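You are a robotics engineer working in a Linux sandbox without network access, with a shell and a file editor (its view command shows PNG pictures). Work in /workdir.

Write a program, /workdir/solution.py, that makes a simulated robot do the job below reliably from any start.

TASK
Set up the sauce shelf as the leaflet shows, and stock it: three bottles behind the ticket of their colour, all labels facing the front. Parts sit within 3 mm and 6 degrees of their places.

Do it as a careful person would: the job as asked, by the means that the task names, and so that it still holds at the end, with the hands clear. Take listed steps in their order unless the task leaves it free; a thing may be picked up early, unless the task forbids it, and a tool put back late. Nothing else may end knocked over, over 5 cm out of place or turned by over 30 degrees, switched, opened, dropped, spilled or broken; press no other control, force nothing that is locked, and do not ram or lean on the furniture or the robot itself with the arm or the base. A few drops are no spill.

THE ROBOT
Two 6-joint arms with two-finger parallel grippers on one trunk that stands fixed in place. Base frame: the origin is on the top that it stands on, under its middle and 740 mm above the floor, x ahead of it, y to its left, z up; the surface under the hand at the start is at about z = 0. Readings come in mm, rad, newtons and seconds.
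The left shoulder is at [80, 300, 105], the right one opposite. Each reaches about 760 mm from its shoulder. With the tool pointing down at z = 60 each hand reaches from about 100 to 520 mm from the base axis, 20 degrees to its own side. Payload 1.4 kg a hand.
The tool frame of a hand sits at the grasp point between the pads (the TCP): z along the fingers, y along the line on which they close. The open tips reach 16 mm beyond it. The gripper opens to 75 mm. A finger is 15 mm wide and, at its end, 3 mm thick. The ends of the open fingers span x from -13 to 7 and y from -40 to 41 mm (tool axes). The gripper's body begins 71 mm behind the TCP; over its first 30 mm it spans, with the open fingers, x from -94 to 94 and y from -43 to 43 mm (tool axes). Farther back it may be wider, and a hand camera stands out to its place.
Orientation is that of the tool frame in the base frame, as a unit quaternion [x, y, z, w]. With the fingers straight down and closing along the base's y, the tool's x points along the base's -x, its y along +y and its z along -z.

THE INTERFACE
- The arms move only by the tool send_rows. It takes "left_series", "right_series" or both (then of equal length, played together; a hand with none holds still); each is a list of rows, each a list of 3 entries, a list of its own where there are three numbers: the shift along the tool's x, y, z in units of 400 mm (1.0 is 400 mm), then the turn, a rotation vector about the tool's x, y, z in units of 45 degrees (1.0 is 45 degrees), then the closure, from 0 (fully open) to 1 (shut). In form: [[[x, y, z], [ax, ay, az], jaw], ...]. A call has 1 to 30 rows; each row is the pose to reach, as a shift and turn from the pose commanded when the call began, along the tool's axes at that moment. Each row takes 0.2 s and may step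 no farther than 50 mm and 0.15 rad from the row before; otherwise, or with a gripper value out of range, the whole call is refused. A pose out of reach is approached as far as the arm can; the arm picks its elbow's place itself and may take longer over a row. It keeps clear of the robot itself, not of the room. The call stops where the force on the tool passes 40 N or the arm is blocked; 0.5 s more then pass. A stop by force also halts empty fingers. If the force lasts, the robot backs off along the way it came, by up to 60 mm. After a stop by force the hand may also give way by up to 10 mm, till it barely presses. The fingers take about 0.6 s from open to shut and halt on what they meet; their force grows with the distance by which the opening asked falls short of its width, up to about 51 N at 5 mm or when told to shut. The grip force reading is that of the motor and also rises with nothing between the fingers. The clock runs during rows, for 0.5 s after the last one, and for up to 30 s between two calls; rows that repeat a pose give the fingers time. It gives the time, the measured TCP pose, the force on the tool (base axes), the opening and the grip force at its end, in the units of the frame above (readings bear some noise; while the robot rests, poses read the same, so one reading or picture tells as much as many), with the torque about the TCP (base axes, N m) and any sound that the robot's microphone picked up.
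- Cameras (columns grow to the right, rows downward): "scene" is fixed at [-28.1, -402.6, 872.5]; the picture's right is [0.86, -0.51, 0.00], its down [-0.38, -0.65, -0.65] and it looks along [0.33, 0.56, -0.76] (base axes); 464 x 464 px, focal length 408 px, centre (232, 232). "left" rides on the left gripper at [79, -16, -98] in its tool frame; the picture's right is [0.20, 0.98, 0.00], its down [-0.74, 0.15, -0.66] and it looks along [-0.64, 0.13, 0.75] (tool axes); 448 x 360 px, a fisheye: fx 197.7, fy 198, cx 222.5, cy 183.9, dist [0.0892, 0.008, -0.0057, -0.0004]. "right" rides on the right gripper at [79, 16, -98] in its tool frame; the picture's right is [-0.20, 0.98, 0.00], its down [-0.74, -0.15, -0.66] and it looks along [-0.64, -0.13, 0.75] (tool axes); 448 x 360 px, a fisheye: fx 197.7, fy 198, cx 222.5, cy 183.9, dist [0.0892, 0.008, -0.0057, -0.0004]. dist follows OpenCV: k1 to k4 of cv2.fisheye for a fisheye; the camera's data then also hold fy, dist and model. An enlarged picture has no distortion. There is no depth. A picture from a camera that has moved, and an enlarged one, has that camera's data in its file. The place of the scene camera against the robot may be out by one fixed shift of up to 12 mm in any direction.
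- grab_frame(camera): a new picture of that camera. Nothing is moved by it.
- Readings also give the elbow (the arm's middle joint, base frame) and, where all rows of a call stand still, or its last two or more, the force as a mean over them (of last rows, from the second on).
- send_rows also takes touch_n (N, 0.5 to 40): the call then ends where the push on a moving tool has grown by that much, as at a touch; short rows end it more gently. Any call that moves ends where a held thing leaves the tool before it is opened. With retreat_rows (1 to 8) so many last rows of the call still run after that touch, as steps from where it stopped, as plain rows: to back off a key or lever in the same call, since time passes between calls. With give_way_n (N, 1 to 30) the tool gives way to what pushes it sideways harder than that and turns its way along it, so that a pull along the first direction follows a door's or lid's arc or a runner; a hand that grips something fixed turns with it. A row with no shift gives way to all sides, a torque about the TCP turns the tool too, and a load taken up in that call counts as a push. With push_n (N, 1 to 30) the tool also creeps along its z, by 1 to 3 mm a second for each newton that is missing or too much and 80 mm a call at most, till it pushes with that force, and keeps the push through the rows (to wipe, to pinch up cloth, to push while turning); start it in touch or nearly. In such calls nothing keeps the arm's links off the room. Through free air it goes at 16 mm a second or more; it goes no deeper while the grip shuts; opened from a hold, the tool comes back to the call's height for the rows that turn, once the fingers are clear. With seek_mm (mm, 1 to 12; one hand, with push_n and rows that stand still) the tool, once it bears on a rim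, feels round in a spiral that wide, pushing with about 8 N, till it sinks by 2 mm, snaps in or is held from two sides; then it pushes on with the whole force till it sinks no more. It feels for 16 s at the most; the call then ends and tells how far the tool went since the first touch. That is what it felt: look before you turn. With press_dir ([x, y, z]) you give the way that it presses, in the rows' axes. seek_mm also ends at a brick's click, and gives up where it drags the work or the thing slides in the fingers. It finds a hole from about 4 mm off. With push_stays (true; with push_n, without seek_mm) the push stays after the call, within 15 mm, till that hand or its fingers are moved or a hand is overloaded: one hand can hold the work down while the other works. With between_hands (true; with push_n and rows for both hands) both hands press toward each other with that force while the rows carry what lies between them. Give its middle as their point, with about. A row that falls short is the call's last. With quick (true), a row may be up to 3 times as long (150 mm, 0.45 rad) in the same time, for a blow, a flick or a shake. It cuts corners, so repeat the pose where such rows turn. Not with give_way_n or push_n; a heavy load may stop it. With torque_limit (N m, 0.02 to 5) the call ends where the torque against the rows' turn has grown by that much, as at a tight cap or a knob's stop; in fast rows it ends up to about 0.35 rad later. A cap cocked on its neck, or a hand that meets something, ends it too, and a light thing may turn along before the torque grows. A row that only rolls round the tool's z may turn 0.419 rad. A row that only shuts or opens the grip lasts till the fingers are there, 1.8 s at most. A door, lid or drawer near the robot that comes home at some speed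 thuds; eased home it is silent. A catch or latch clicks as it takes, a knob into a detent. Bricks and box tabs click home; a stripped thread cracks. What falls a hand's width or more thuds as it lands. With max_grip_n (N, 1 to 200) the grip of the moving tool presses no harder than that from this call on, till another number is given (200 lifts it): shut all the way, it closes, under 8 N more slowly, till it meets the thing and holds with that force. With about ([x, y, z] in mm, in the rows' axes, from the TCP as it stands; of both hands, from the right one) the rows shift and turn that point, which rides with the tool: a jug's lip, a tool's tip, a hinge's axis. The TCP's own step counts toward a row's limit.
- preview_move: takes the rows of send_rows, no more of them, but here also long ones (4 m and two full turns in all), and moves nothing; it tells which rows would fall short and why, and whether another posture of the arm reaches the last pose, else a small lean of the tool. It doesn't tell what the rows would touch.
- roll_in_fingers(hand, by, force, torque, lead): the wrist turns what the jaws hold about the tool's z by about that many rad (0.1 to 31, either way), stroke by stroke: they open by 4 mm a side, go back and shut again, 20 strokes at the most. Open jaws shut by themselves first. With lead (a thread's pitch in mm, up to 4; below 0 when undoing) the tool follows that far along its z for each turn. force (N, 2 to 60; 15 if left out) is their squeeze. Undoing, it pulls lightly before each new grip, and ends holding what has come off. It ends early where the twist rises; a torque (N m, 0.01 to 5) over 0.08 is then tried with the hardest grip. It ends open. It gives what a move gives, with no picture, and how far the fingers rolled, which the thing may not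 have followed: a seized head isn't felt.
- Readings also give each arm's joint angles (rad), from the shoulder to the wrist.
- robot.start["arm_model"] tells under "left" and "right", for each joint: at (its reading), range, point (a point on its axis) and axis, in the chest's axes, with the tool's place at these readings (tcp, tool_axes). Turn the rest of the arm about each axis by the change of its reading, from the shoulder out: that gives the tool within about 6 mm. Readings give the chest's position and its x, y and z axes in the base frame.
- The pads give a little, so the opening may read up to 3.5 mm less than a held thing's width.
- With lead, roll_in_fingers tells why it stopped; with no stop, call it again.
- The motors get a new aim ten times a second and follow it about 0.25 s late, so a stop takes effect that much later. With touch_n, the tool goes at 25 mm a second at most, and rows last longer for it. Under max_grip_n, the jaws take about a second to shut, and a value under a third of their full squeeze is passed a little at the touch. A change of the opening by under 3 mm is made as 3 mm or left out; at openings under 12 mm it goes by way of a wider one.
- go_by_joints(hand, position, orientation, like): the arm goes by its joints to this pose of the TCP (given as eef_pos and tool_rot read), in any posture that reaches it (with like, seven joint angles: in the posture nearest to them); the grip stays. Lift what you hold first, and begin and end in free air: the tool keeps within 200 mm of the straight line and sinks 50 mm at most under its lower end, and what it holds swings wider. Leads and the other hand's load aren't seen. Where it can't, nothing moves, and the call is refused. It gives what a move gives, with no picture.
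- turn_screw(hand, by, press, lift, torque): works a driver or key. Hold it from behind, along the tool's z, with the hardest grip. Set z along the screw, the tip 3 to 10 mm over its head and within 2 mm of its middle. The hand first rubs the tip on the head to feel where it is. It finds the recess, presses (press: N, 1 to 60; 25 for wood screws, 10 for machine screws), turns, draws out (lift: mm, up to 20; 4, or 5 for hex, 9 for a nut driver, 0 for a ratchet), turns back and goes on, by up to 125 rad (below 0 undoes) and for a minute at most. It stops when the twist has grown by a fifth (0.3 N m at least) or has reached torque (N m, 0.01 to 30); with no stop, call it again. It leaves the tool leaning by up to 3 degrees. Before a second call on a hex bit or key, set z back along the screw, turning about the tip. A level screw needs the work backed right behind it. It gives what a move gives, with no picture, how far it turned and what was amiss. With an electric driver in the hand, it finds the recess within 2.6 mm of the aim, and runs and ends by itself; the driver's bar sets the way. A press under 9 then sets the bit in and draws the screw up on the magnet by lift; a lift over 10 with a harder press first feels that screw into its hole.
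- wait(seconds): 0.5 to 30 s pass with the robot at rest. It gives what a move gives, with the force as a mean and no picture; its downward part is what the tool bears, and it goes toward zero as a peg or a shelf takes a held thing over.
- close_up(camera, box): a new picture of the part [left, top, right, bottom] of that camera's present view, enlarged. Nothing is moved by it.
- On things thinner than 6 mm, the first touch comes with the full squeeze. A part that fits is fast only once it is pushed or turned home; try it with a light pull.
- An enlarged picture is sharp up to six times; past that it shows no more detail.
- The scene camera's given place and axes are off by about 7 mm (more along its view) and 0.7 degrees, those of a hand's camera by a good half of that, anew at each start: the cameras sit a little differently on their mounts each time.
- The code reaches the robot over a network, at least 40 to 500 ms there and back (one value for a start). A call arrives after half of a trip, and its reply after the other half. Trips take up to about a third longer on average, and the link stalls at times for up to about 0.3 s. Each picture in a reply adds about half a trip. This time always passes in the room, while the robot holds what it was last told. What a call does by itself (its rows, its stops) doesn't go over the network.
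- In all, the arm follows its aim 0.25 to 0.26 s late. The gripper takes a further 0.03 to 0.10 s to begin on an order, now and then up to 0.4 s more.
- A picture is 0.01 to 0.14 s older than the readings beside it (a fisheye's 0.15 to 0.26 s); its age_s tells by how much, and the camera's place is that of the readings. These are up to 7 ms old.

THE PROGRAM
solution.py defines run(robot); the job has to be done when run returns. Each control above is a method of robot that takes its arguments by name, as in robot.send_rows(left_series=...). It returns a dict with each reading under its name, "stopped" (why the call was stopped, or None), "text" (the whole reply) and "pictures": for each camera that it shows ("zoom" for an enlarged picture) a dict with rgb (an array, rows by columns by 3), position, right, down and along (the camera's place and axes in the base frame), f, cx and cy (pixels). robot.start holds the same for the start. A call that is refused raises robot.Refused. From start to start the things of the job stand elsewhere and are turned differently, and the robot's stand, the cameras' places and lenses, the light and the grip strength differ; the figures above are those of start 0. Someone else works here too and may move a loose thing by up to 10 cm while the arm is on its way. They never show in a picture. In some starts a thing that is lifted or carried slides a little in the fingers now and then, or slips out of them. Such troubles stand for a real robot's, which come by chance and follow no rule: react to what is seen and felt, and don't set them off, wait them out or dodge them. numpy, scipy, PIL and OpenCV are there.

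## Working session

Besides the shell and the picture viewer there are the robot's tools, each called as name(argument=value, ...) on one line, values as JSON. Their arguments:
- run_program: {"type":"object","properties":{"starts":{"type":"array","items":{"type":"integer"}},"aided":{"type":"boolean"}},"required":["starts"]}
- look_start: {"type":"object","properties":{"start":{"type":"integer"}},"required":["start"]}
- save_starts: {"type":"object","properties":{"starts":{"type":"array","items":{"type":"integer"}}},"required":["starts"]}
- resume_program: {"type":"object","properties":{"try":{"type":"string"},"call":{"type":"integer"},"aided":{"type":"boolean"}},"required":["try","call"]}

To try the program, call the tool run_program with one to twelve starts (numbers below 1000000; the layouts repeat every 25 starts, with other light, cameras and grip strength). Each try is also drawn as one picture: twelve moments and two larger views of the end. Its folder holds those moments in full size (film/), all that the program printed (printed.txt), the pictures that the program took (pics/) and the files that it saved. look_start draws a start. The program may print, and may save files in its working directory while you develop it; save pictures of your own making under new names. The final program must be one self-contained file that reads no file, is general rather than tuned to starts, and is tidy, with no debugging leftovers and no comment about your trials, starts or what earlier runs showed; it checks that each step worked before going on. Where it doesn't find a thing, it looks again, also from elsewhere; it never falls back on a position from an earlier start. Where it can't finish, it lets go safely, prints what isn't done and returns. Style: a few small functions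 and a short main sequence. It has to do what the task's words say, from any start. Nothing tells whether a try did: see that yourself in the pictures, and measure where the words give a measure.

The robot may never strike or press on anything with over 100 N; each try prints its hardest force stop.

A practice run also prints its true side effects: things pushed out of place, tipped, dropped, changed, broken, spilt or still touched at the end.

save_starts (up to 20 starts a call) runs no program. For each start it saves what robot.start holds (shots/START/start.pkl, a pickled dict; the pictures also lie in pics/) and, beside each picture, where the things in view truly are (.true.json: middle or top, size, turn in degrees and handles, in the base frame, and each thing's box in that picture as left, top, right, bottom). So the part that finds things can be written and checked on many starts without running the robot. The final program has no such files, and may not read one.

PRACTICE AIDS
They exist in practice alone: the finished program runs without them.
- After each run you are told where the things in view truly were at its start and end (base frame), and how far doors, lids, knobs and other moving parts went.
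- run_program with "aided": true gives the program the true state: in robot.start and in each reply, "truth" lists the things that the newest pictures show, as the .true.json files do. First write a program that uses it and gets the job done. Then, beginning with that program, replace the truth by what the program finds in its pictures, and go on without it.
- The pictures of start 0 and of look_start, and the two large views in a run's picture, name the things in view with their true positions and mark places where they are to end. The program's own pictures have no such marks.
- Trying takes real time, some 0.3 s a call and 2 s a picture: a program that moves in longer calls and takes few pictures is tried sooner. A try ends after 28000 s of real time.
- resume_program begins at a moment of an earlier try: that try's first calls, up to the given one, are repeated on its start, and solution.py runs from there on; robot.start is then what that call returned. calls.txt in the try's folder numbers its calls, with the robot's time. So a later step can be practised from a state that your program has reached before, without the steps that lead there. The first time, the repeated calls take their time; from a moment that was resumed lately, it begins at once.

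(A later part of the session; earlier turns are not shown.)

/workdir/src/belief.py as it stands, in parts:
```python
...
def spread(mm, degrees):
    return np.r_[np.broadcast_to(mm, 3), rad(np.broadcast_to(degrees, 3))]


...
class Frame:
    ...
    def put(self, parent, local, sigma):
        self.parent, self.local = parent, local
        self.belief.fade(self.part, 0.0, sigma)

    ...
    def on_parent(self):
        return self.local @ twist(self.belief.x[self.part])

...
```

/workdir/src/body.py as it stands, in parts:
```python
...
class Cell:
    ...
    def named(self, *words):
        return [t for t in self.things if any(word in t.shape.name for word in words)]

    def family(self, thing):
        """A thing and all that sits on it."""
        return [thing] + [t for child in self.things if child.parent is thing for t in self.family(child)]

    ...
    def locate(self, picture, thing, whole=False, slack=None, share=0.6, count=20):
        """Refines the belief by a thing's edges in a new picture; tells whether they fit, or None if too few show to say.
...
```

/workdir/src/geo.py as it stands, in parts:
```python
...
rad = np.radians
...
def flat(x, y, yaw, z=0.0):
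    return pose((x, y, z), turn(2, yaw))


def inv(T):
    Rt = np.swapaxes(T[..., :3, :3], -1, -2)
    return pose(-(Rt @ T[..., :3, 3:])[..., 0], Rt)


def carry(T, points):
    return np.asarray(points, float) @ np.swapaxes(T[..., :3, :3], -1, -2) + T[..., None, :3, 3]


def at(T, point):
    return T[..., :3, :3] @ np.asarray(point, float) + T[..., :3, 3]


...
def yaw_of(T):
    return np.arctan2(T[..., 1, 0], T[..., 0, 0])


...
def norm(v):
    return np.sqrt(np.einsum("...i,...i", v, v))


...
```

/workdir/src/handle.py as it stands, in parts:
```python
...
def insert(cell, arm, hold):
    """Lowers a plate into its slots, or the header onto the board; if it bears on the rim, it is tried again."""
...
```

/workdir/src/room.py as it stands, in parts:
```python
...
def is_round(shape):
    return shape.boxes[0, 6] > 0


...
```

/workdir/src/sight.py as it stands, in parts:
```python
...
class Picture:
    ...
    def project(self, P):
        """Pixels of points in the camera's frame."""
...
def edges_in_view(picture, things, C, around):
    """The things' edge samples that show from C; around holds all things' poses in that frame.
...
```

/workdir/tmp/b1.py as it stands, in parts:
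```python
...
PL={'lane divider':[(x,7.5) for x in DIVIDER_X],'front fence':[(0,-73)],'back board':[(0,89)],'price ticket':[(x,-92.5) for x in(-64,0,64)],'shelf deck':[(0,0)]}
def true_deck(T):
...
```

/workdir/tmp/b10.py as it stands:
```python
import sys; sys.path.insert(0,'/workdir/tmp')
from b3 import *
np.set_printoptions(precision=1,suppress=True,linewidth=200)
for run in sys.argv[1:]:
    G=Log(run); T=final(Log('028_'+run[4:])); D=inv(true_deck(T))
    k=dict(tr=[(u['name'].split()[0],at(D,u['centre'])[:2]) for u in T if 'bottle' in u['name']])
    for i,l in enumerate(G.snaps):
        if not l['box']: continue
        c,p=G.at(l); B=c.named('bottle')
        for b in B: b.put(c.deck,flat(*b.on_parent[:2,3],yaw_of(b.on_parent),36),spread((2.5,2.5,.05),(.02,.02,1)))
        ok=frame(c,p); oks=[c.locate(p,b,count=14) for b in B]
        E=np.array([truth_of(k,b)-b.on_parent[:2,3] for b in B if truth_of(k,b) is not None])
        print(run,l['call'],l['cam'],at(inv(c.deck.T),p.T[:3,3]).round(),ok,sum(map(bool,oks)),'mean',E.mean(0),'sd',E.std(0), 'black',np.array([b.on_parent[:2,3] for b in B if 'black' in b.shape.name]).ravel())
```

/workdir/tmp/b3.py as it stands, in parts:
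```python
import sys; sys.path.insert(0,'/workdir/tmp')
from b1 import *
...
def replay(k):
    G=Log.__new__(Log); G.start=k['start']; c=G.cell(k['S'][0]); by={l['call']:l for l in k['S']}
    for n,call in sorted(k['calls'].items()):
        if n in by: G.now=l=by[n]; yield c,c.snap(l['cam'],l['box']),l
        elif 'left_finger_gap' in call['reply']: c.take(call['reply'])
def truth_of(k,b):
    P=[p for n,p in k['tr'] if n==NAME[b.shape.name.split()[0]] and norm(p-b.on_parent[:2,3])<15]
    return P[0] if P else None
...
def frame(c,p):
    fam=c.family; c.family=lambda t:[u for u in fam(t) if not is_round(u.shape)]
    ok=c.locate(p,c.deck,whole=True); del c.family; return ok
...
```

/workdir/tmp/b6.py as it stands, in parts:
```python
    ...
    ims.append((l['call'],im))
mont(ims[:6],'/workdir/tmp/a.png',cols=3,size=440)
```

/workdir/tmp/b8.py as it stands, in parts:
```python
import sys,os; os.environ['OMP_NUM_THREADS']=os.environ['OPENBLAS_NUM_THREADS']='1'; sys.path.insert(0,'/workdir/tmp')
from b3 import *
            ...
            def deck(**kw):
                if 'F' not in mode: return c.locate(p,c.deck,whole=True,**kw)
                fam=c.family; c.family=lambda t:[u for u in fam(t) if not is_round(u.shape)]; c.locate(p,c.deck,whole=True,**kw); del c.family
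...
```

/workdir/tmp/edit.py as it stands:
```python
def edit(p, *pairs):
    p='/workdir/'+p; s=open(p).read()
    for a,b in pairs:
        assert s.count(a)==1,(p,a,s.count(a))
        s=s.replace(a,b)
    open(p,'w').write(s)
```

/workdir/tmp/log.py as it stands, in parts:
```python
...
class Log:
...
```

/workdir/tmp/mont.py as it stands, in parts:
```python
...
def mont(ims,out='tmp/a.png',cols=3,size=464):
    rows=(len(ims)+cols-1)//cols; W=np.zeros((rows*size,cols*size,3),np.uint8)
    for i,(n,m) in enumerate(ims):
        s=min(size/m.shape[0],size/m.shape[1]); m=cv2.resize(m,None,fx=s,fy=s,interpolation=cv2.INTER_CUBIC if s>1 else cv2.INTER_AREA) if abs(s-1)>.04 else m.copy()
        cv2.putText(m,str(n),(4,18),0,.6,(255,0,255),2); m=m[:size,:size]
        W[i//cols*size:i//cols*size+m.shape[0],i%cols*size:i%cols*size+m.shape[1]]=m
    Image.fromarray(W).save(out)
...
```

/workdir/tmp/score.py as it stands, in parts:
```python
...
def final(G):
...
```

```bash
cd /workdir; python - <<'E'
import sys; sys.path.insert(0,'tmp')
from edit import edit
edit('tmp/b3.py',("if not is_round(u.shape)]","if not is_round(u.shape) and (os.environ.get('H') or u.shape.name not in ('board','header'))]"))
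E
python tmp/b10.py 029_start127 030_start130 | sed 's/black.*//'; python tmp/b3.py zoom all
```

```text
029_start127 643 scene [-150. -270. 1075.] True 9 mean [0.6 0.5] sd [0.3 0.1] 
029_start127 646 left [  2.   0. 305.] True 9 mean [0.2 2. ] sd [0.3 0.1] 
029_start127 650 left [-182.  -55.  273.] True 9 mean [0.3 0.1] sd [0.3 0.2] 
029_start127 653 left [ -15. -185.  283.] True 9 mean [0.1 0.4] sd [0.4 0.4] 
029_start127 656 left [102. -53. 327.] True 9 mean [0.8 2.3] sd [0.3 0.2] 
029_start127 662 right [ 52. -80. 345.] True 9 mean [ 0.5 -0.1] sd [0.3 0.1] 
029_start127 665 right [ -15. -141.  337.] True 8 mean [-0.1 -0.3] sd [0.3 0.1] 
029_start127 668 right [  -1. -203.  255.] True 9 mean [0.  0.1] sd [0.3 0.3] 
029_start127 672 right [149. -35. 315.] True 9 mean [0.4 0.2] sd [0.4 0.2] 
030_start130 848 scene [ -21.  417. 1096.] True 8 mean [0.1 0.9] sd [0.4 0.3] 
030_start130 851 left [-32.  28. 394.] True 8 mean [-0.  1.] sd [0.3 0.3] 
030_start130 854 left [-134.    2.  286.] True 8 mean [0.  1.1] sd [0.3 0.4] 
030_start130 858 left [-16. -25. 343.] True 9 mean [0.2 2.2] sd [0.1 0.5] 
030_start130 861 left [133.  95. 320.] True 9 mean [0.6 1.4] sd [0.5 0.4] 
030_start130 867 right [-98.  46. 346.] True 9 mean [-0.   2.6] sd [0.3 0.4] 
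030_start130 870 right [-188.   24.  290.] True 9 mean [0.2 1.1] sd [0.4 0.4] 
030_start130 874 right [ -72. -144.  218.] False 8 mean [0.4 2.7] sd [0.4 0.3] 
030_start130 878 right [-123.   51.  352.] True 9 mean [0.  2.2] sd [0.3 0.4] 
zoom 209 mean [0.09 0.57] sd [0.64 0.78] >2 0.077 max 5.6
all 209 mean [0.02 0.47] sd [0.66 0.7 ] >2 0.072 max 4.0
```

```bash
cd /workdir; cat > tmp/b11.py <<'E'
import sys; sys.path.insert(0,'/workdir/tmp')
from b3 import *
ims=[]
for run,n in (('029_start127',646),('029_start127',656),('030_start130',858),('030_start130',867)):
    G=Log(run); c,p=G.at(n); frame(c,p); fam=[u for u in c.family(c.deck) if not is_round(u.shape)]
    Cm=inv(p.T)@c.deck.T; E=edges_in_view(p,fam,Cm,{t:inv(c.deck.T)@t.T for t in c.things}); uv=p.project(carry(Cm,E[:,:3]))
    low=uv[(E[:,2]<90)]; m=(low.max(0)+low.min(0))/2; r=np.ptp(low,axis=0).max()*.55; s=640/(2*r)
    M=np.array([[s,0,320-s*m[0]],[0,s,320-s*m[1]]]); im=cv2.warpAffine(p.rgb,M,(640,640),flags=cv2.INTER_CUBIC); im=(255*(im/255)**.7).astype(np.uint8)
    for q in uv@M[:,:2].T+M[:,2]: cv2.circle(im,tuple(map(int,q.round())),1,(0,255,255),-1)
    ims.append((n,im))
mont(ims,'/workdir/tmp/a.png',cols=2,size=640)
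E
python tmp/b11.py
```

```text
(no output)
```

View /workdir/tmp/a.png

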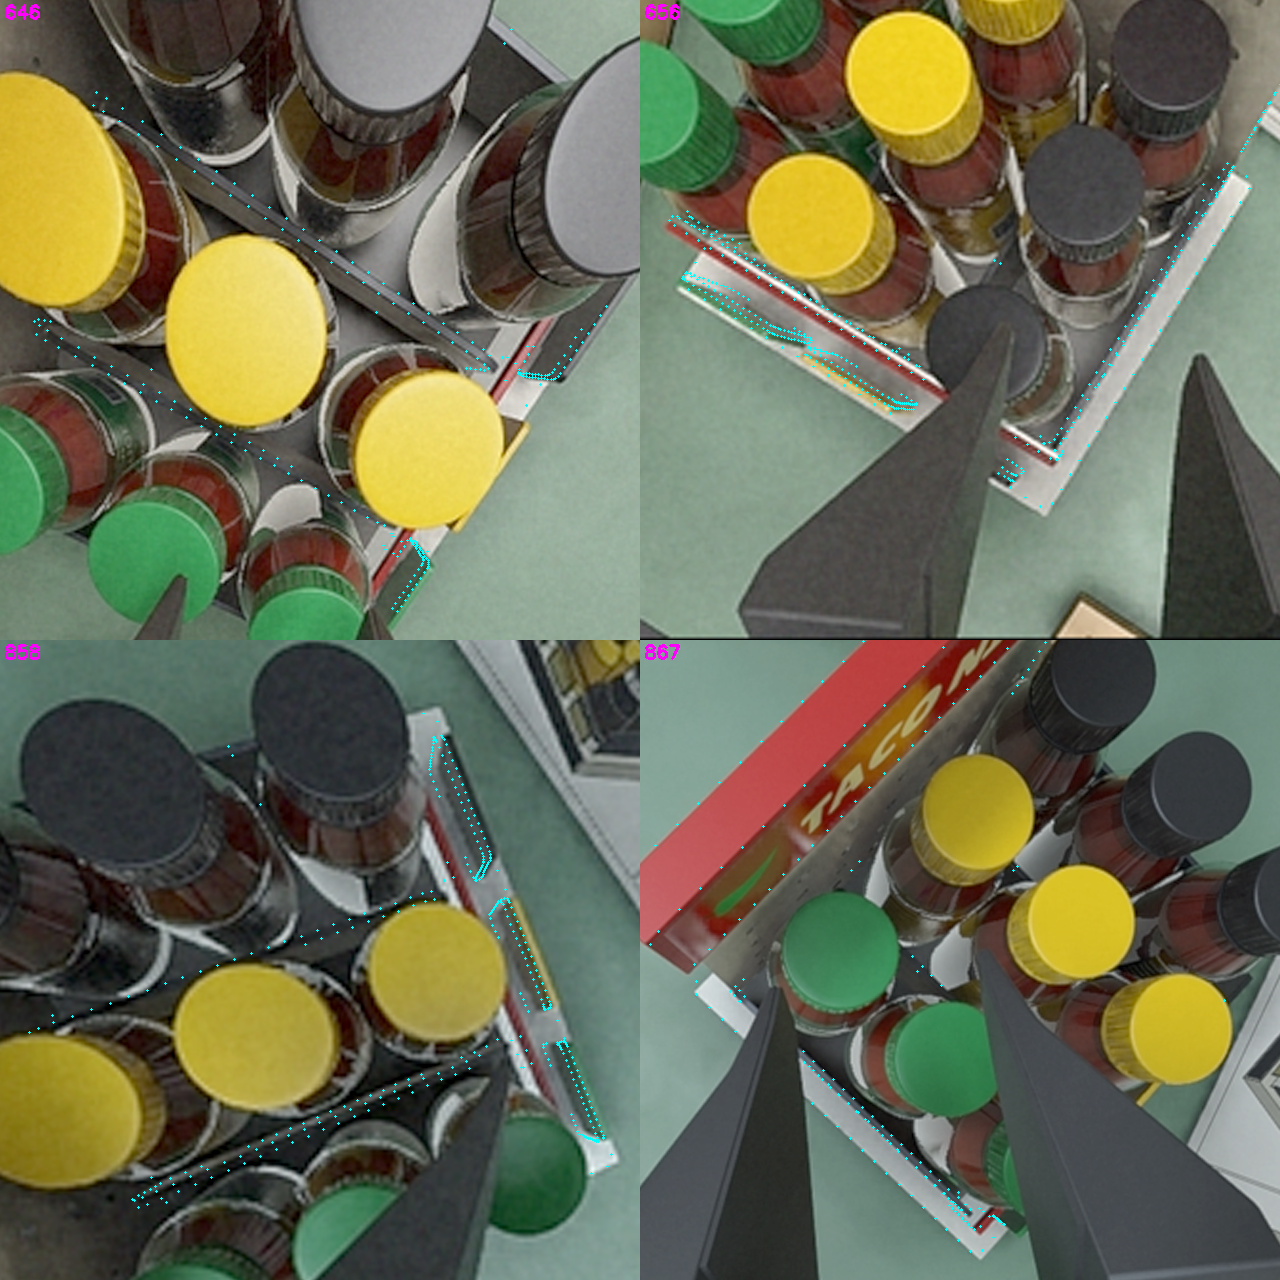

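```bash
cd /workdir; cat > tmp/b12.py <<'E'
import sys; sys.path.insert(0,'/workdir/tmp')
from b1 import *
import collections; A=collections.defaultdict(list)
for g in ('024*','025*','026*','028*'):
    for r in sorted(glob.glob('/workdir/runs/'+g)):
        try: T=final(Log(r)); d=next(t for t in T if 'deck' in t['name'])
        except Exception: continue
        D=inv(flat(*d['centre'][:2],rad(d['yaw'])))
        for t in T:
            p=at(D,t['centre'])
            for w in {**PL,'header sign':[(0,89)]}.get(t['name'],[]):
                if norm(p[:2]-w)<3: A[t['name']].append(p[:2]-w)
for n,v in A.items(): print(n,len(v),np.mean(v,0).round(2),np.std(v,0).round(2))
E
python tmp/b12.py &
cat > tmp/b13.py <<'E'
import sys,os; os.environ['OMP_NUM_THREADS']=os.environ['OPENBLAS_NUM_THREADS']='1'; sys.path.insert(0,'/workdir/tmp')
from b3 import *
np.set_printoptions(precision=1,suppress=True,linewidth=200)
for run in ('029_start127','030_start130'):
    G=Log(run); T=final(Log('028_'+run[4:])); D=inv(true_deck(T)); S=G.snaps[:-1]
    k=dict(tr=[(u['name'].split()[0],at(D,u['centre'])[:2]) for u in T if 'bottle' in u['name']],start=G.start,S=S,calls={n:G.calls[n] for n in range(S[0]['call'],S[-1]['call']+1)})
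    for mode in ('deck','frame'):
        o=[]
        for c,p,l in replay(k):
            B=c.named('bottle')
            if l['box']:
                for b in B: b.put(c.deck,flat(*b.on_parent[:2,3],yaw_of(b.on_parent),36),spread((2.5,2.5,.05),(.02,.02,1)))
            ok=c.locate(p,c.deck) if mode=='deck' else frame(c,p)
            if l['box']:
                oks=[c.locate(p,b,count=14) for b in B]
                E=np.array([truth_of(k,b)-b.on_parent[:2,3] for b in B if truth_of(k,b) is not None]); o.append(f"{l['call']}{'' if ok else '?'}{E.mean(0)}")
        print(run,mode,*o)
E
python tmp/b13.py; wait
```

```text
029_start127 deck 643[-1.7  0.4] 646?[-0.9  0.3] 650[-0.3 -0.2] 653[ 0.2 -0.2] 656[ 0.7 -0.3] 662[ 0.2 -0. ] 665[-0.1 -0.4] 668[ 0.3 -0.3] 672[ 0.8 -0.2]
029_start127 frame 643[0.4 0.3] 646[ 0.2 -0.2] 650[ 0.1 -0.4] 653[-0.1 -0.2] 656[ 0.8 -0.5] 662[ 0.1 -0.3] 665[-0.3 -0.7] 668[-0.  -0.5] 672[ 0.2 -0.1]
030_start130 deck 848[0.2 1. ] 851[-0.3  0.6] 854[-0.6  0.4] 858?[-0.4  0.5] 861[0.7 0.8] 867[-0.1  0.4] 870[ 0. -0.] 874[ 0.  -0.5] 878[-0.6  0. ]
030_start130 frame 848[0.1 0.9] 851[-0.   0.4] 854[-0.2  0.3] 858[ 0.  -0.1] 861[0.3 0.6] 867[-0.   0.5] 870[0.1 0.3] 874[-0.2 -0.3] 878[-0.2 -0.1]
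shelf deck 44 [ 0. -0.] [0. 0.]
lane divider 176 [0.02 0.04] [0.48 0.61]
front fence 43 [ 0.11 -0.25] [0.55 0.58]
back board 44 [0.05 0.26] [0.7  0.52]
header sign 40 [0.22 0.17] [0.89 0.76]
price ticket 92 [-0.13  0.  ] [0.79 0.5 ]
```

```bash
cd /workdir && wc -l src/*.py && cat src/job.py
```

```text
    90 src/belief.py
   199 src/body.py
   158 src/geo.py
   313 src/handle.py
   286 src/job.py
    79 src/label.py
   171 src/motion.py
   268 src/plan.py
   142 src/room.py
   155 src/shapes.py
   264 src/sight.py
   277 src/survey.py
  2402 total
from handle import *

Goal = namedtuple("Goal", "name places")


def on_deck(cell, name, x, y, *yaws):
    return Goal(name, [Place(cell.deck, flat(x, y, rad(yaw), DECK_TOP)) for yaw in yaws])


def steps_of(cell):
    """The leaflet's steps; the goals within a step may be reached in any order."""
    yield [on_deck(cell, "divider", x, DIVIDER_Y, -90, 90) for x in DIVIDER_X]
    yield [on_deck(cell, "board", 0, BOARD_Y, 0, 180)]
    yield [Goal("header", [Place(board, flat(0, 0, np.pi * (board.local[0, 0] < 0), BOARD_TOP - POCKET))
                           for board in cell.named("board")])]
    yield [on_deck(cell, "fence", 0, FENCE_Y, 0, 180)]
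    yield [on_deck(cell, colour + " ticket", x, TICKET_Y, 0) for colour, x in LANES.items()]
    for y in ROWS_Y:
        yield [on_deck(cell, colour + " bottle", x, y, 0) for colour, x in LANES.items()]


def fills(thing, goal, mm=20.0, degrees=180.0):
    return thing.shape.name == goal.name and any(
        thing.parent is place.parent and not moved(place.local, thing.on_parent, mm, degrees) for place in goal.places)


def sits_well(thing, goal):
    """Whether a thing fills a goal; one that has been set there again and again may sit less exactly."""
    leeway = max(1, thing.placings, 2 * thing.done)
    return thing.checked and fills(thing, goal, leeway * (4.5 if is_round(thing.shape) else 2.8), leeway * 5.0)


def unfilled(cell, goals):
    return [goal for goal in goals if not any(sits_well(thing, goal) for thing in cell.things)]


def loads_of(cell):
    return [arm.held for arm in cell.arms.values() if arm.held]


def candidates(cell, goal):
    """The things that could fill a goal: one in a hand, else one nearly there, else one that is on its way."""
    things = cell.named(goal.name)
    if loads_of(cell):
        return [t for t in things if t in loads_of(cell)]
    spare = [t for t in things if not t.done and (t.parent is not cell.deck or kind(t) != "divider")]
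    return [t for t in things if fills(t, goal)] or [t for t in spare if t.relays or t.parent is cell.deck] or spare


def find_label(cell, bottle):
    """Looks at a bottle from one side after another until its label has been read."""
    point = middle_of(bottle)
    for angle in rad([0, 70, -70, 130, -130, 180]):
        arm, side = nearest_arm(cell, point - [0, 80, 0]), turn(2, angle)[:, 0]

        def liking(Q, rays):
            return rays @ side - 3 * abs(rays[:, 2] + 0.6) + 2 * in_sight(cell, point, point - 200 * rays, bottle)

        if not bottle.labelled and look_from(cell, arm, point, 200, liking):
            glance(cell, arm, bottle)


def pushes_on(cell, arm, board):
    """Yields ways to turn the rack by a near corner: their ease, the rack's pose afterwards and the path of the tool."""
    rack, pivot = cell.rack, pose((0, 205, 0))
    for side in (-1, 1):
        swing = rack.T @ pivot @ pose(R=turn(2, -side * rad(np.linspace(-5, 10.5, 7)))) @ inv(pivot)
        with supposed_at(rack, swing[-1]):
            ease, room = ease_of_taking(cell, arm, board), Room(cell, arm, 0, skip=[rack])
        for roll in rad(np.arange(0, 360, 30)):
            tools = swing @ pose((109 * side, -113, 20), turn(1, side * rad(45)) @ turn(2, roll) @ DOWN) @ pose(-16 * UP)
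            yield ease * min(*reach_ease(arm, tools, False), *ramp(room(arm.ik(tools)[0]), 0, 12)), swing[-1], tools


def turn_rack(cell, board):
    """Turns the rack a little with the fingertips, once, if the board in it can hardly be taken as it stands."""
    rack, arm = cell.rack, nearest_arm(cell, middle_of(board))
    if rack.placings or ease_of_taking(cell, arm, board) > 0.45:
        return
    ease, after, tools = max(pushes_on(cell, arm, board), key=lambda push: push[0])
    if ease:
        arm.opening = 0.0
        travel(cell, arm, arm.ik(tools[0])[0])
        with contextlib.suppress(Setback):
            for T in [*tools[1:], tools[-1]]:
                urge(cell, arm, [arm.T, *straight(arm.T, T)])
        rack.put(None, after, on_bench(10, 4))
        rack.placings += 1
        glide(cell, arm, tools[2])
        find_again(cell, rack)


def choose(cell, goals, luck):
    """The thing to move next and its legs. A load that can't go on goes back."""
    options = []
    if goals[0].name.endswith("bottle") and not loads_of(cell):
        search_bottles(cell, [])
    for goal in goals:
        for thing in candidates(cell, goal):
            if is_round(thing.shape) and not isinstance(thing.parent, Arm):
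                find_label(cell, thing)
            if thing.shape is BOARD and thing.parent is cell.rack:
                turn_rack(cell, thing)
            options.append((thing, plan(cell, thing, goal.places, thing.relays < 3, luck)))
    if not any(legs for _, legs in options):
        options = [(thing, plan(cell, thing, [thing.home], False)) for thing in loads_of(cell)]
    options = [(thing, legs) for thing, legs in options if legs]
    if not options:
        for thing in loads_of(cell):  # Its slide may have been misjudged, so that is measured anew.
            thing.put(thing.parent, inv(thing.parent.grasp.tool), in_tool_axes(thing, SLIDE))
        raise Setback(f"no way was found to bring the {goals[0].name} to its place")
    return max(options, key=lambda option: worth(option[1]) + option[0].relays)


def find_dropped(cell, arm, thing):
    """Looks for a thing that has left the fingers or its place."""
    arm.held = None
    if is_round(thing.shape):
        x, y, _ = at(inv(cell.deck.T), thing.T[:3, 3])
        thing.put(cell.deck, flat(x, y, 0, DECK_TOP), spread((8, 12, 0.5), (0.1, 0.1, 1)))
        thing.labelled = False
        if max(abs(x), abs(y)) > 110 or not look_at(cell, arm, thing):
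            thing.put(None, flat(*thing.T[:2, 3], 0), on_bench(20, 1))
            find_again(cell, thing)
        return
    thing.put(*thing.home, SEATED)
    if not look_at(cell, arm, thing):
        cell.remove(thing)


def back_off(cell, arm):
    """Takes a hand up and out of whatever it has met."""
    if not arm.held:
        grip(cell, arm, np.clip(arm.gap + 12, arm.opening, 75))
    if room_of(cell, arm)(arm.q[None])[0] < 6:
        heights = [h for h in (45, 30, 15) if arm.ik(raised(arm.T, h))[1] > 0]
        glide(cell, arm, raised(arm.T, max(heights, default=5)), mm=8.0)


def recover(cell, trouble):
    """Gets the arms clear after a setback, and finds out where things are now."""
    print("Setback:", trouble)
    for arm in sorted(cell.arms.values(), key=lambda arm: arm.held is not None):
        with contextlib.suppress(Setback):
            back_off(cell, arm)
            if arm.held and not holding(arm):
                find_dropped(cell, arm, arm.held)
            if not arm.held or isinstance(trouble, Missing):
                park(cell, arm)
    if isinstance(trouble, Missing):
        with contextlib.suppress(Setback):
            find_again(cell, trouble.thing)


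def persist(cell, action, tries):
    """Does something; after a setback it gets clear and tries again. The action is told how often it has failed."""
    for setbacks in range(tries):
        try:
            return action(setbacks)
        except Setback as trouble:
            recover(cell, trouble)
            if setbacks == tries - 1:
                raise


def check(cell, thing):
    """Looks again at a thing that has been set down, but is not known to sit well."""
    arm, verdicts = nearest_arm(cell, middle_of(thing)), []
    while len(verdicts) < 3 and not any(verdicts):
        verdicts.append(look_at(cell, arm, thing))
    thing.checked = True
    if not any(verdicts) and verdicts.count(False) > 1:
        find_dropped(cell, arm, thing)


def advance(cell, goals, setbacks):
    """Moves one thing to its goal, or toward it."""
    for thing in [t for t in cell.things for goal in unfilled(cell, goals) if fills(t, goal) and not loads_of(cell)]:
        check(cell, thing)
    if unfilled(cell, goals):
        thing, legs = choose(cell, unfilled(cell, goals), min(0.2 * setbacks, 0.6))
        try:
            move(cell, thing, legs)
        except Setback:
            thing.setbacks += thing in loads_of(cell)
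            raise
        thing.setbacks = 0
        thing.relays += len(legs) > 1 or legs[0].put.place is thing.home
        thing.placings += any(fills(thing, goal) for goal in goals)


def set_up(cell):
    """Takes the leaflet's steps in their order, each until it is seen to be done."""
    for goals in steps_of(cell):
        for _ in range(10 * len(goals)):
            persist(cell, lambda setbacks: advance(cell, goals, setbacks), 7)
        if unfilled(cell, goals):
            raise Setback(f"the {unfilled(cell, goals)[0].name} does not stay in its place")
        for thing in [t for t in cell.things for goal in goals if fills(t, goal) and not t.done]:
            thing.done = True
            if not is_round(thing.shape):
                thing.put(thing.parent, thing.local, SEATED * (1, 1, 1, thing.shape is BOARD, 1, 1))


def leans(cell, board, header):
    """Looks at the board from the side, till both deck and header are seen; tells whether it leans in its slots."""
    point, axes = at(cell.deck.T, (0, BOARD_Y, 135)), cell.deck.T[:3, :3]
    for arm in 2 * sorted(cell.arms.values(), key=lambda arm: norm(point - BASE[arm.side])):
        if look_from(cell, arm, point, 300, lambda Q, rays: abs(rays @ axes) @ (3, -3, 0)):
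            view_block(cell, arm, cell.deck)
            picture = cell.zoom(arm.side, np.vstack([corners_of(cell.deck), corners_of(header)]))
            if cell.locate(picture, cell.deck, count=30):
                board.doubt(LEANING)
                if cell.locate(picture, board, whole=True) and cell.locate(picture, header):
                    break
    return abs(at(inv(cell.deck.T), middle_of(header))[1] - BOARD_Y) > 1.8


def straighten(cell, setbacks):
    """Sets the board upright by its header, if it has come to lean."""
    (board,), (header,) = cell.named("board"), cell.named("header")
    for _ in range(3):
        if not leans(cell, board, header):
            return
        holds = [h for arm in cell.arms.values() for h in holds_at(cell, header, place_of(header), arm, GRASPS["header"], False)]
        hold = max(holds, key=lambda hold: hold.ease * cell.rng.uniform(0.6 ** setbacks, 1))
        if not hold.ease:
            raise Setback("the header is out of reach")
        park(cell, cell.other(hold.arm))
        go_and_see(cell, header, hold)
        close_on(cell, header, hold)
        lean = at(inv(cell.deck.T), hold.arm.T[:3, 3])[1] - BOARD_Y
        settle(cell, hold.arm, pose(-lean * cell.deck.T[:3, 1]) @ hold.arm.T, [(0, 0, 0)])
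        board.put(cell.deck, board.local, SEATED)
        open_and_leave(cell, header, hold)


def review(cell):
    """Looks the shelf over from two sides."""
    point = at(cell.deck.T, (0, 0, 100))
    for angle in (-0.6, 0.6):
        arm, ahead = nearest_arm(cell, point), cell.deck.T[:3, :3] @ turn(2, angle)[:, 1]
        if look_from(cell, arm, point, 280, lambda Q, rays: 2 * rays @ ahead - rays[:, 2]) and view_block(cell, arm, cell.deck):
            picture = cell.zoom(arm.side, np.vstack([corners_of(thing) for thing in cell.family(cell.deck)]))
            for thing in cell.family(cell.deck)[1:]:
                glance(cell, arm, thing, picture)


def lay_down(cell, arm):
    """Puts a load back; failing that, lowers it as far as there is room and lets go."""
    with contextlib.suppress(Setback):
        for leg in plan(cell, arm.held, [arm.held.home], False):
            put_down(cell, leg.put)
    if arm.held:
        Q, margin = arm.ik(np.array([raised(arm.T, height) for height in range(0, -300, -5)]))
        follow(cell, arm, Q[:max(1, np.argmin((margin > 0) & (room_of(cell, arm)(Q) > -3)))], 8.0)
        cell.remove(arm.held)
        arm.held = None
        grip(cell, arm, arm.gap + 12)
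        back_off(cell, arm)


def stand_down(cell):
    """Ends with both hands empty and clear, and tells what is not done."""
    for arm in sorted(cell.arms.values(), key=lambda arm: arm.held is None):
        with contextlib.suppress(Setback):
            if arm.held:
                lay_down(cell, arm)
            park(cell, arm)
    left = [goal.name for goals in steps_of(cell) for goal in unfilled(cell, goals)]
    print("Not in place: " + ", ".join(left) if left else "The shelf is set up and stocked.")


def run(robot):
    cell = Cell(robot)
    try:
        for arm in cell.arms.values():
            rise(cell, arm)
        persist(cell, lambda setbacks: survey(cell), 3)
        set_up(cell)
        review(cell)
        set_up(cell)
        persist(cell, lambda setbacks: straighten(cell, setbacks), 3)
    except Setback as trouble:
        print("Given up:", trouble)
    stand_down(cell)
```

```bash
cd /workdir && cat src/handle.py
```

```text
from plan import *

CLOSING = spread((0.5, 2.0, 0.5), (2.0, 0.5, 2.0))
SLIDE = spread((5.0, 0.2, 5.0), (0.3, 4.0, 0.3))
SHOVED = np.diag(spread((6, 6, 0), (0, 0, 2.5)))
UNSEATED = np.diag(spread((0.5, 0.5, 4.0), (2.0, 2.0, 0.2)))
LEANING = np.diag(spread(0, (2.0, 0, 0)))
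RUBBING = [(9 * np.sin(a), 2.5 * np.sin(4 * a)) for a in np.linspace(0, 2 * np.pi, 23)]
BESIDE = sorted(itertools.product((0, 2.5, -2.5, 5, -5), (0, 0.8, -0.8, 1.6, -1.6)), key=lambda p: np.hypot(p[0], 3.3 * p[1]))


class Missing(Setback):
    """A thing, or the block that it sits on, is not seen where it was."""

    def __init__(self, thing):
        while isinstance(thing.parent, Frame):
            thing = thing.parent
        super().__init__(f"the {thing.shape.name} is not where it was")
        self.thing = thing


def in_tool_axes(thing, sigma):
    """A doubt about a held thing that is given in the axes of the tool."""
    return adjoint(inv(thing.on_parent)) * sigma


def slack_of(thing):
    """How a thing may have shifted unseen."""
    if isinstance(thing.parent, Arm):
        return in_tool_axes(thing, SLIDE)
    if is_round(thing.shape) or not thing.parent:
        return SHOVED
    return LEANING if thing.shape is BOARD and thing.done else UNSEATED


def glance(cell, arm, thing, picture=None):
    """Locates a thing in an enlarged picture; tells whether it was found."""
    picture = picture or cell.zoom(arm.side, corners_of(thing))
    found = cell.locate(picture, thing, slack=slack_of(thing), count=14)
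    if found and is_round(thing.shape):
        read_label(cell, picture, thing)
    return found


def view_block(cell, arm, block):
    """Locates a thing with all that sits on it in a whole picture."""
    return cell.locate(cell.snap(arm.side), block, whole=True, slack=slack_of(block))


def look_at(cell, arm, thing):
    """Looks at a thing aslant from above; tells whether it is there, or None if that can't be seen."""
    point, across = middle_of(thing), thing.T[:3, 1]

    def liking(Q, rays):
        return abs(rays @ across) - rays[:, 2] + in_sight(cell, point, point - 200 * rays, thing)

    if not look_from(cell, arm, point, 240, liking):
        return None
    if thing.parent:
        view_block(cell, arm, thing.parent.parent or thing.parent)
    return glance(cell, arm, thing)


def moved(before, now, mm, degrees):
    off = untwist(inv(before) @ now)
    return norm(off[:3]) > mm or norm(off[3:]) > rad(degrees)


def holding(arm):
    """Whether the fingers stand as far apart as the grasp asks; on a cap they may rest on the shoulder at first."""
    width = arm.grasp.width
    return max(width - 4.5, 1.2) < arm.gap < width + (6.0 if width > 30 else 2.5)


def go_and_see(cell, thing, hold):
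    """Takes the open hand to just outside a thing, and makes sure of where that is."""
    arm, planned = hold.arm, thing.T
    arm.opening = opening_for(thing, hold.grasp, False)
    travel(cell, arm, arm.ik(planned @ hold.outside)[0])
    sure = isinstance(thing.parent, Arm) or thing.parent and view_block(cell, arm, thing.parent)
    if not glance(cell, arm, thing) and not sure:
        if not look_at(cell, arm, thing):
            raise Missing(thing)
        travel(cell, arm, arm.ik(planned @ hold.outside)[0])
    if moved(planned, thing.T, 14, 12):
        raise Setback(f"the {thing.shape.name} has moved")


def close_on(cell, thing, hold):
    arm, tool = hold.arm, thing.T @ hold.grasp.tool
    glide(cell, arm, thing.T @ hold.outside, tool, mm=10.0)
    settle(cell, arm, tool, within=2.0, tries=2)
    arm.grasp = hold.grasp
    grip(cell, arm, 0)
    if not holding(arm):
        grip(cell, arm, opening_for(thing, hold.grasp, False))
        glide(cell, arm, thing.T @ hold.outside)
        raise Setback(f"the fingers did not close well on the {thing.shape.name}")


def pick_up(cell, thing, hold):
    """Takes hold of a thing; returns where it was."""
    go_and_see(cell, thing, hold)
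    close_on(cell, thing, hold)
    arm, start = hold.arm, thing.T
    if not isinstance(thing.parent, Arm):
        thing.home = place_of(thing)
    arm.held = thing
    thing.move_onto(arm)
    # The pads centre the thing between them and lay it flat.
    thing.doubt(in_tool_axes(thing, CLOSING))
    centred = twist(untwist(thing.local @ hold.grasp.tool) * [1, 0, 1, 0, 1, 0]) @ inv(hold.grasp.tool)
    cell.belief.pin(arm, thing, centred, (adjoint(centred) / spread(0.4, 0.5)[:, None])[1::2])
    return start


def lift_out(cell, arm, start, hold):
    """Draws the load out of its place; if it jams, it is set back."""
    thing = arm.held
    steps = start @ hold.way[::-1] @ inv(thing.on_parent)
    for T in steps[1:-1]:
        glide(cell, arm, T, mm=7.0)
        if T[2, 3] - arm.T[2, 3] > 5:
            nudge(cell, arm, T)
        if T[2, 3] - arm.T[2, 3] > 5:
            glide(cell, arm, steps[0], mm=7.0)
            let_go(cell, hold)
            raise Setback(f"the {thing.shape.name} jams")
    glide(cell, arm, steps[-1])


def tool_for(arm, hold, height, beside=(0, 0)):
    """The tool's pose that has its load so high over its place, leaning as on its way."""
    foot = pose(feet_of(arm.held).mean(0))
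    steps = inv(foot) @ hold.way[::-1] @ foot
    lean = np.interp(height, steps[:, 2, 3], np.arcsin(steps[:, 2, 1]))
    return pose_of(hold.place) @ foot @ pose((*beside, height), turn(0, lean)) @ inv(foot) @ inv(arm.held.on_parent)


def feet_off(thing, place):
    """How far the thing's feet are from where they belong, in the axes of the place."""
    return carry(inv(pose_of(place)) @ thing.T, feet_of(thing)) - feet_of(thing)


def look_at_feet(cell, hold, *eyes):
    """Locates the load and what it goes onto in one picture from each of these arms."""
    thing, parent, feet = hold.arm.held, hold.place.parent, feet_of(hold.arm.held)
    around = feet.mean(0) + [(x, y, z) for x in (-55, 55) for y in (-35, 35) for z in (0, -15)]
    points = np.vstack([feet, feet + (0, 0, 118 if is_round(thing.shape) else 45), around])
    for arm in eyes:
        picture = cell.zoom(arm.side, np.vstack([carry(T, points) for T in (thing.T, pose_of(hold.place))]))
        cell.locate(picture, parent, whole=True, slack=slack_of(parent) if parent.parent and arm.held else None, count=12)
        glance(cell, arm, thing, picture)


def watch(cell, arm, hold):
    """Takes the free arm to where its camera sees the face of the other's load; tells whether it got there."""
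    thing, parent = hold.arm.held, hold.place.parent
    point, across = at(thing.T, 3 * UP), thing.T[:3, 1]

    def liking(Q, rays):
        return 3 * abs(rays @ across) + 2 * in_sight(cell, point, point - 200 * rays, thing)

    return look_from(cell, arm, point, 220, liking) and view_block(cell, arm, parent.parent or parent)


def urge(cell, arm, poses):
    """Shifts the command as these poses go; the soft joints turn what is left of it into a light push."""
    Q = arm.ik(np.array(poses))[0]
    play(cell, arm, arm.command + Q[1:] - Q[0])


def lower(cell, arm, hold, start, end):
    urge(cell, arm, [tool_for(arm, hold, height) for height in np.linspace(start, end, 3 + int(abs(start - end) / 3))])


def sinks_in(cell, arm, hold, depth):
    """Presses a load lightly on its place, and rubs it to and fro if it bears on the rim; tells whether it has entered."""
    lower(cell, arm, hold, feet_off(arm.held, hold.place)[:, 2].max(), depth - 9)
    if feet_off(arm.held, hold.place)[:, 2].max() > depth - 4.5:
        urge(cell, arm, [tool_for(arm, hold, depth, beside) for beside in RUBBING])
    return feet_off(arm.held, hold.place)[:, 2].max() < depth - 4.5


def bottoms_out(cell, arm, hold):
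    """Tells whether the header bears on its place; if it has gone down beside the board, it gives to a light push."""
    lower(cell, arm, hold, -2.0, -12.0)
    below = tool_for(arm, hold, 0)[2, 3] - arm.T[2, 3]
    lower(cell, arm, hold, -12.0, -2.0)
    return below < 6.5


def insert(cell, arm, hold):
    """Lowers a plate into its slots, or the header onto the board; if it bears on the rim, it is tried again."""
    thing, depth, trim, eyes = arm.held, depth_at(arm.held, hold.place), 0.0, [arm]
    hover, top = depth + 2.5, depth + min(14, hold.way[0, 2, 3] - depth + 2)
    clear = [step for step in hold.way if at(step, feet_of(thing).mean(0))[2] > feet_of(thing)[0, 2] + depth]
    glide(cell, arm, *pose_of(hold.place) @ np.array(clear) @ inv(thing.on_parent), mm=10.0)
    for attempt, beside in enumerate(BESIDE[:1] * 4 + BESIDE):
        if attempt == 2 * (thing.shape is not HEADER) and watch(cell, cell.other(arm), hold):
            eyes.append(cell.other(arm))
            look_at_feet(cell, hold, *eyes)
        for again in range(3):
            trim = swoop(cell, arm, tool_for(arm, hold, top, beside), tool_for(arm, hold, hover, beside), trim)
            if not again and (attempt < 5 or attempt % 4 == 0):
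                look_at_feet(cell, hold, *eyes)
            if (abs(feet_off(thing, hold.place) - (*beside, hover)) < (1.2, 0.6, 2.2)).all():
                break
        if sinks_in(cell, arm, hold, depth):
            lower(cell, arm, hold, depth - 9, -2.0)
            borne = thing.shape is not HEADER or bottoms_out(cell, arm, hold)
            look_at_feet(cell, hold, *eyes)
            if borne and (abs(feet_off(thing, hold.place)) < (4, 3, 0.45 * depth)).all():
                return park(cell, cell.other(arm))
            glide(cell, arm, *(tool_for(arm, hold, height) for height in (depth - 7, hover + 4)), mm=7.0)
    raise Setback(f"the {thing.shape.name} did not go in")


def enter_lane(cell, arm, hold):
    """Takes a bottle down past the rims of its lane; if it lands on one, it is raised and aimed farther back."""
    thing = arm.held
    for back in (0, 1.5, 3):
        over, low = pose_of(hold.place) @ pose((0, back, 0)) @ hold.way[1:3] @ inv(thing.on_parent)
        glide(cell, arm, over, mm=10.0)
        settle(cell, arm, over, carry(thing.on_parent, feet_of(thing)), within=1.5)
        glide(cell, arm, over @ twist(0.6 * untwist(inv(over) @ low)), mm=8.0)
        if feet_off(thing, hold.place)[:, 2].mean() < 35.5:
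            return glide(cell, arm, *pose_of(hold.place) @ hold.way[2:-1] @ inv(thing.on_parent), mm=10.0)
        look_at_feet(cell, hold, arm)
    raise Setback(f"the {thing.shape.name} did not get into its lane")


def aim(cell, arm, hold):
    """Brings a bottle in its lane to just over its place."""
    trim = 0.0
    for attempt in range(5):
        beside = (0, 0 if attempt else hold.way[-2, 1, 3])
        trim = swoop(cell, arm, tool_for(arm, hold, 9, beside), tool_for(arm, hold, 4, beside), trim)
        if attempt < 2:
            look_at_feet(cell, hold, arm)
        if (abs(feet_off(arm.held, hold.place).mean(0) - (0, 0, 4)) < (1.3, 1.0, 3)).all():
            return


def stand(cell, arm, hold):
    """Lowers a bottle until it stands."""
    thing = arm.held
    if hold.place.parent:
        enter_lane(cell, arm, hold)
        aim(cell, arm, hold)
    else:
        glide(cell, arm, tool_for(arm, hold, 14), mm=10.0)
    lower(cell, arm, hold, min(feet_off(thing, hold.place)[:, 2].mean(), 15), -4.0 if hold.place.parent else -7.0)
    if feet_off(thing, hold.place)[:, 2].mean() > 9:
        raise Setback(f"the {thing.shape.name} did not come down")


def bring_over(cell, hold):
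    """Carries the load to where its way into a place starts, and looks at it there."""
    arm, thing, parent = hold.arm, hold.arm.held, hold.place.parent
    planned, before = pose_of(hold.place), thing.on_parent
    travel(cell, arm, arm.ik(planned @ hold.way[0] @ inv(before))[0])
    if parent and not view_block(cell, arm, parent):
        if view_block(cell, arm, parent.parent or parent) is False and not thing.setbacks:
            raise Missing(parent)
    glance(cell, arm, thing)
    if not holding(arm) or moved(before, thing.on_parent, 14, 10) or moved(planned, pose_of(hold.place), 14, 6):
        raise Setback(f"the {thing.shape.name} or its place has shifted")


def open_and_leave(cell, thing, hold):
    arm = hold.arm
    outside = arm.T @ inv(hold.grasp.tool) @ hold.outside
    arm.held = None
    play(cell, arm, [arm.read])
    grip(cell, arm, opening_for(thing, hold.grasp, True))
    glide(cell, arm, outside, mm=10.0)


def let_go(cell, hold):
    """Leaves the load in its place and looks at how it sits."""
    arm, thing, place = hold.arm, hold.arm.held, hold.place
    if is_round(thing.shape):
        local = inv(place.parent.T) @ thing.T if place.parent else thing.T
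        thing.put(place.parent, flat(*local[:2, 3], yaw_of(local), place.local[2, 3]), spread((1.5, 1.5, 0.5), (0.1, 0.1, 1.5)))
    else:
        thing.put(*place, spread((0.5, 0.5, 0.3), (2.0, 0.2, 0.3)))
    open_and_leave(cell, thing, hold)
    if place.parent:
        cell.locate(cell.snap(arm.side), place.parent)
    thing.checked = glance(cell, arm, thing) and kind(thing) not in ("board", "header")


def put_down(cell, hold):
    """Sets the load in its place."""
    bring_over(cell, hold)
    (stand if is_round(hold.arm.held.shape) else insert)(cell, hold.arm, hold)
    let_go(cell, hold)


def move(cell, thing, legs):
    """Carries out the first of the legs; if it ends in the air, the other hand takes the thing over."""
    pick, put = legs[0]
    park(cell, cell.other(pick.arm))
    if not pick.arm.held:
        lift_out(cell, pick.arm, pick_up(cell, thing, pick), pick)
    if len(legs) > 1 and kind(thing) not in ("bottle", "ticket"):
        bring_over(cell, put)
        pick_up(cell, thing, legs[1].pick)
        open_and_leave(cell, thing, put)
        park(cell, put.arm)
    else:
        put_down(cell, put)
```

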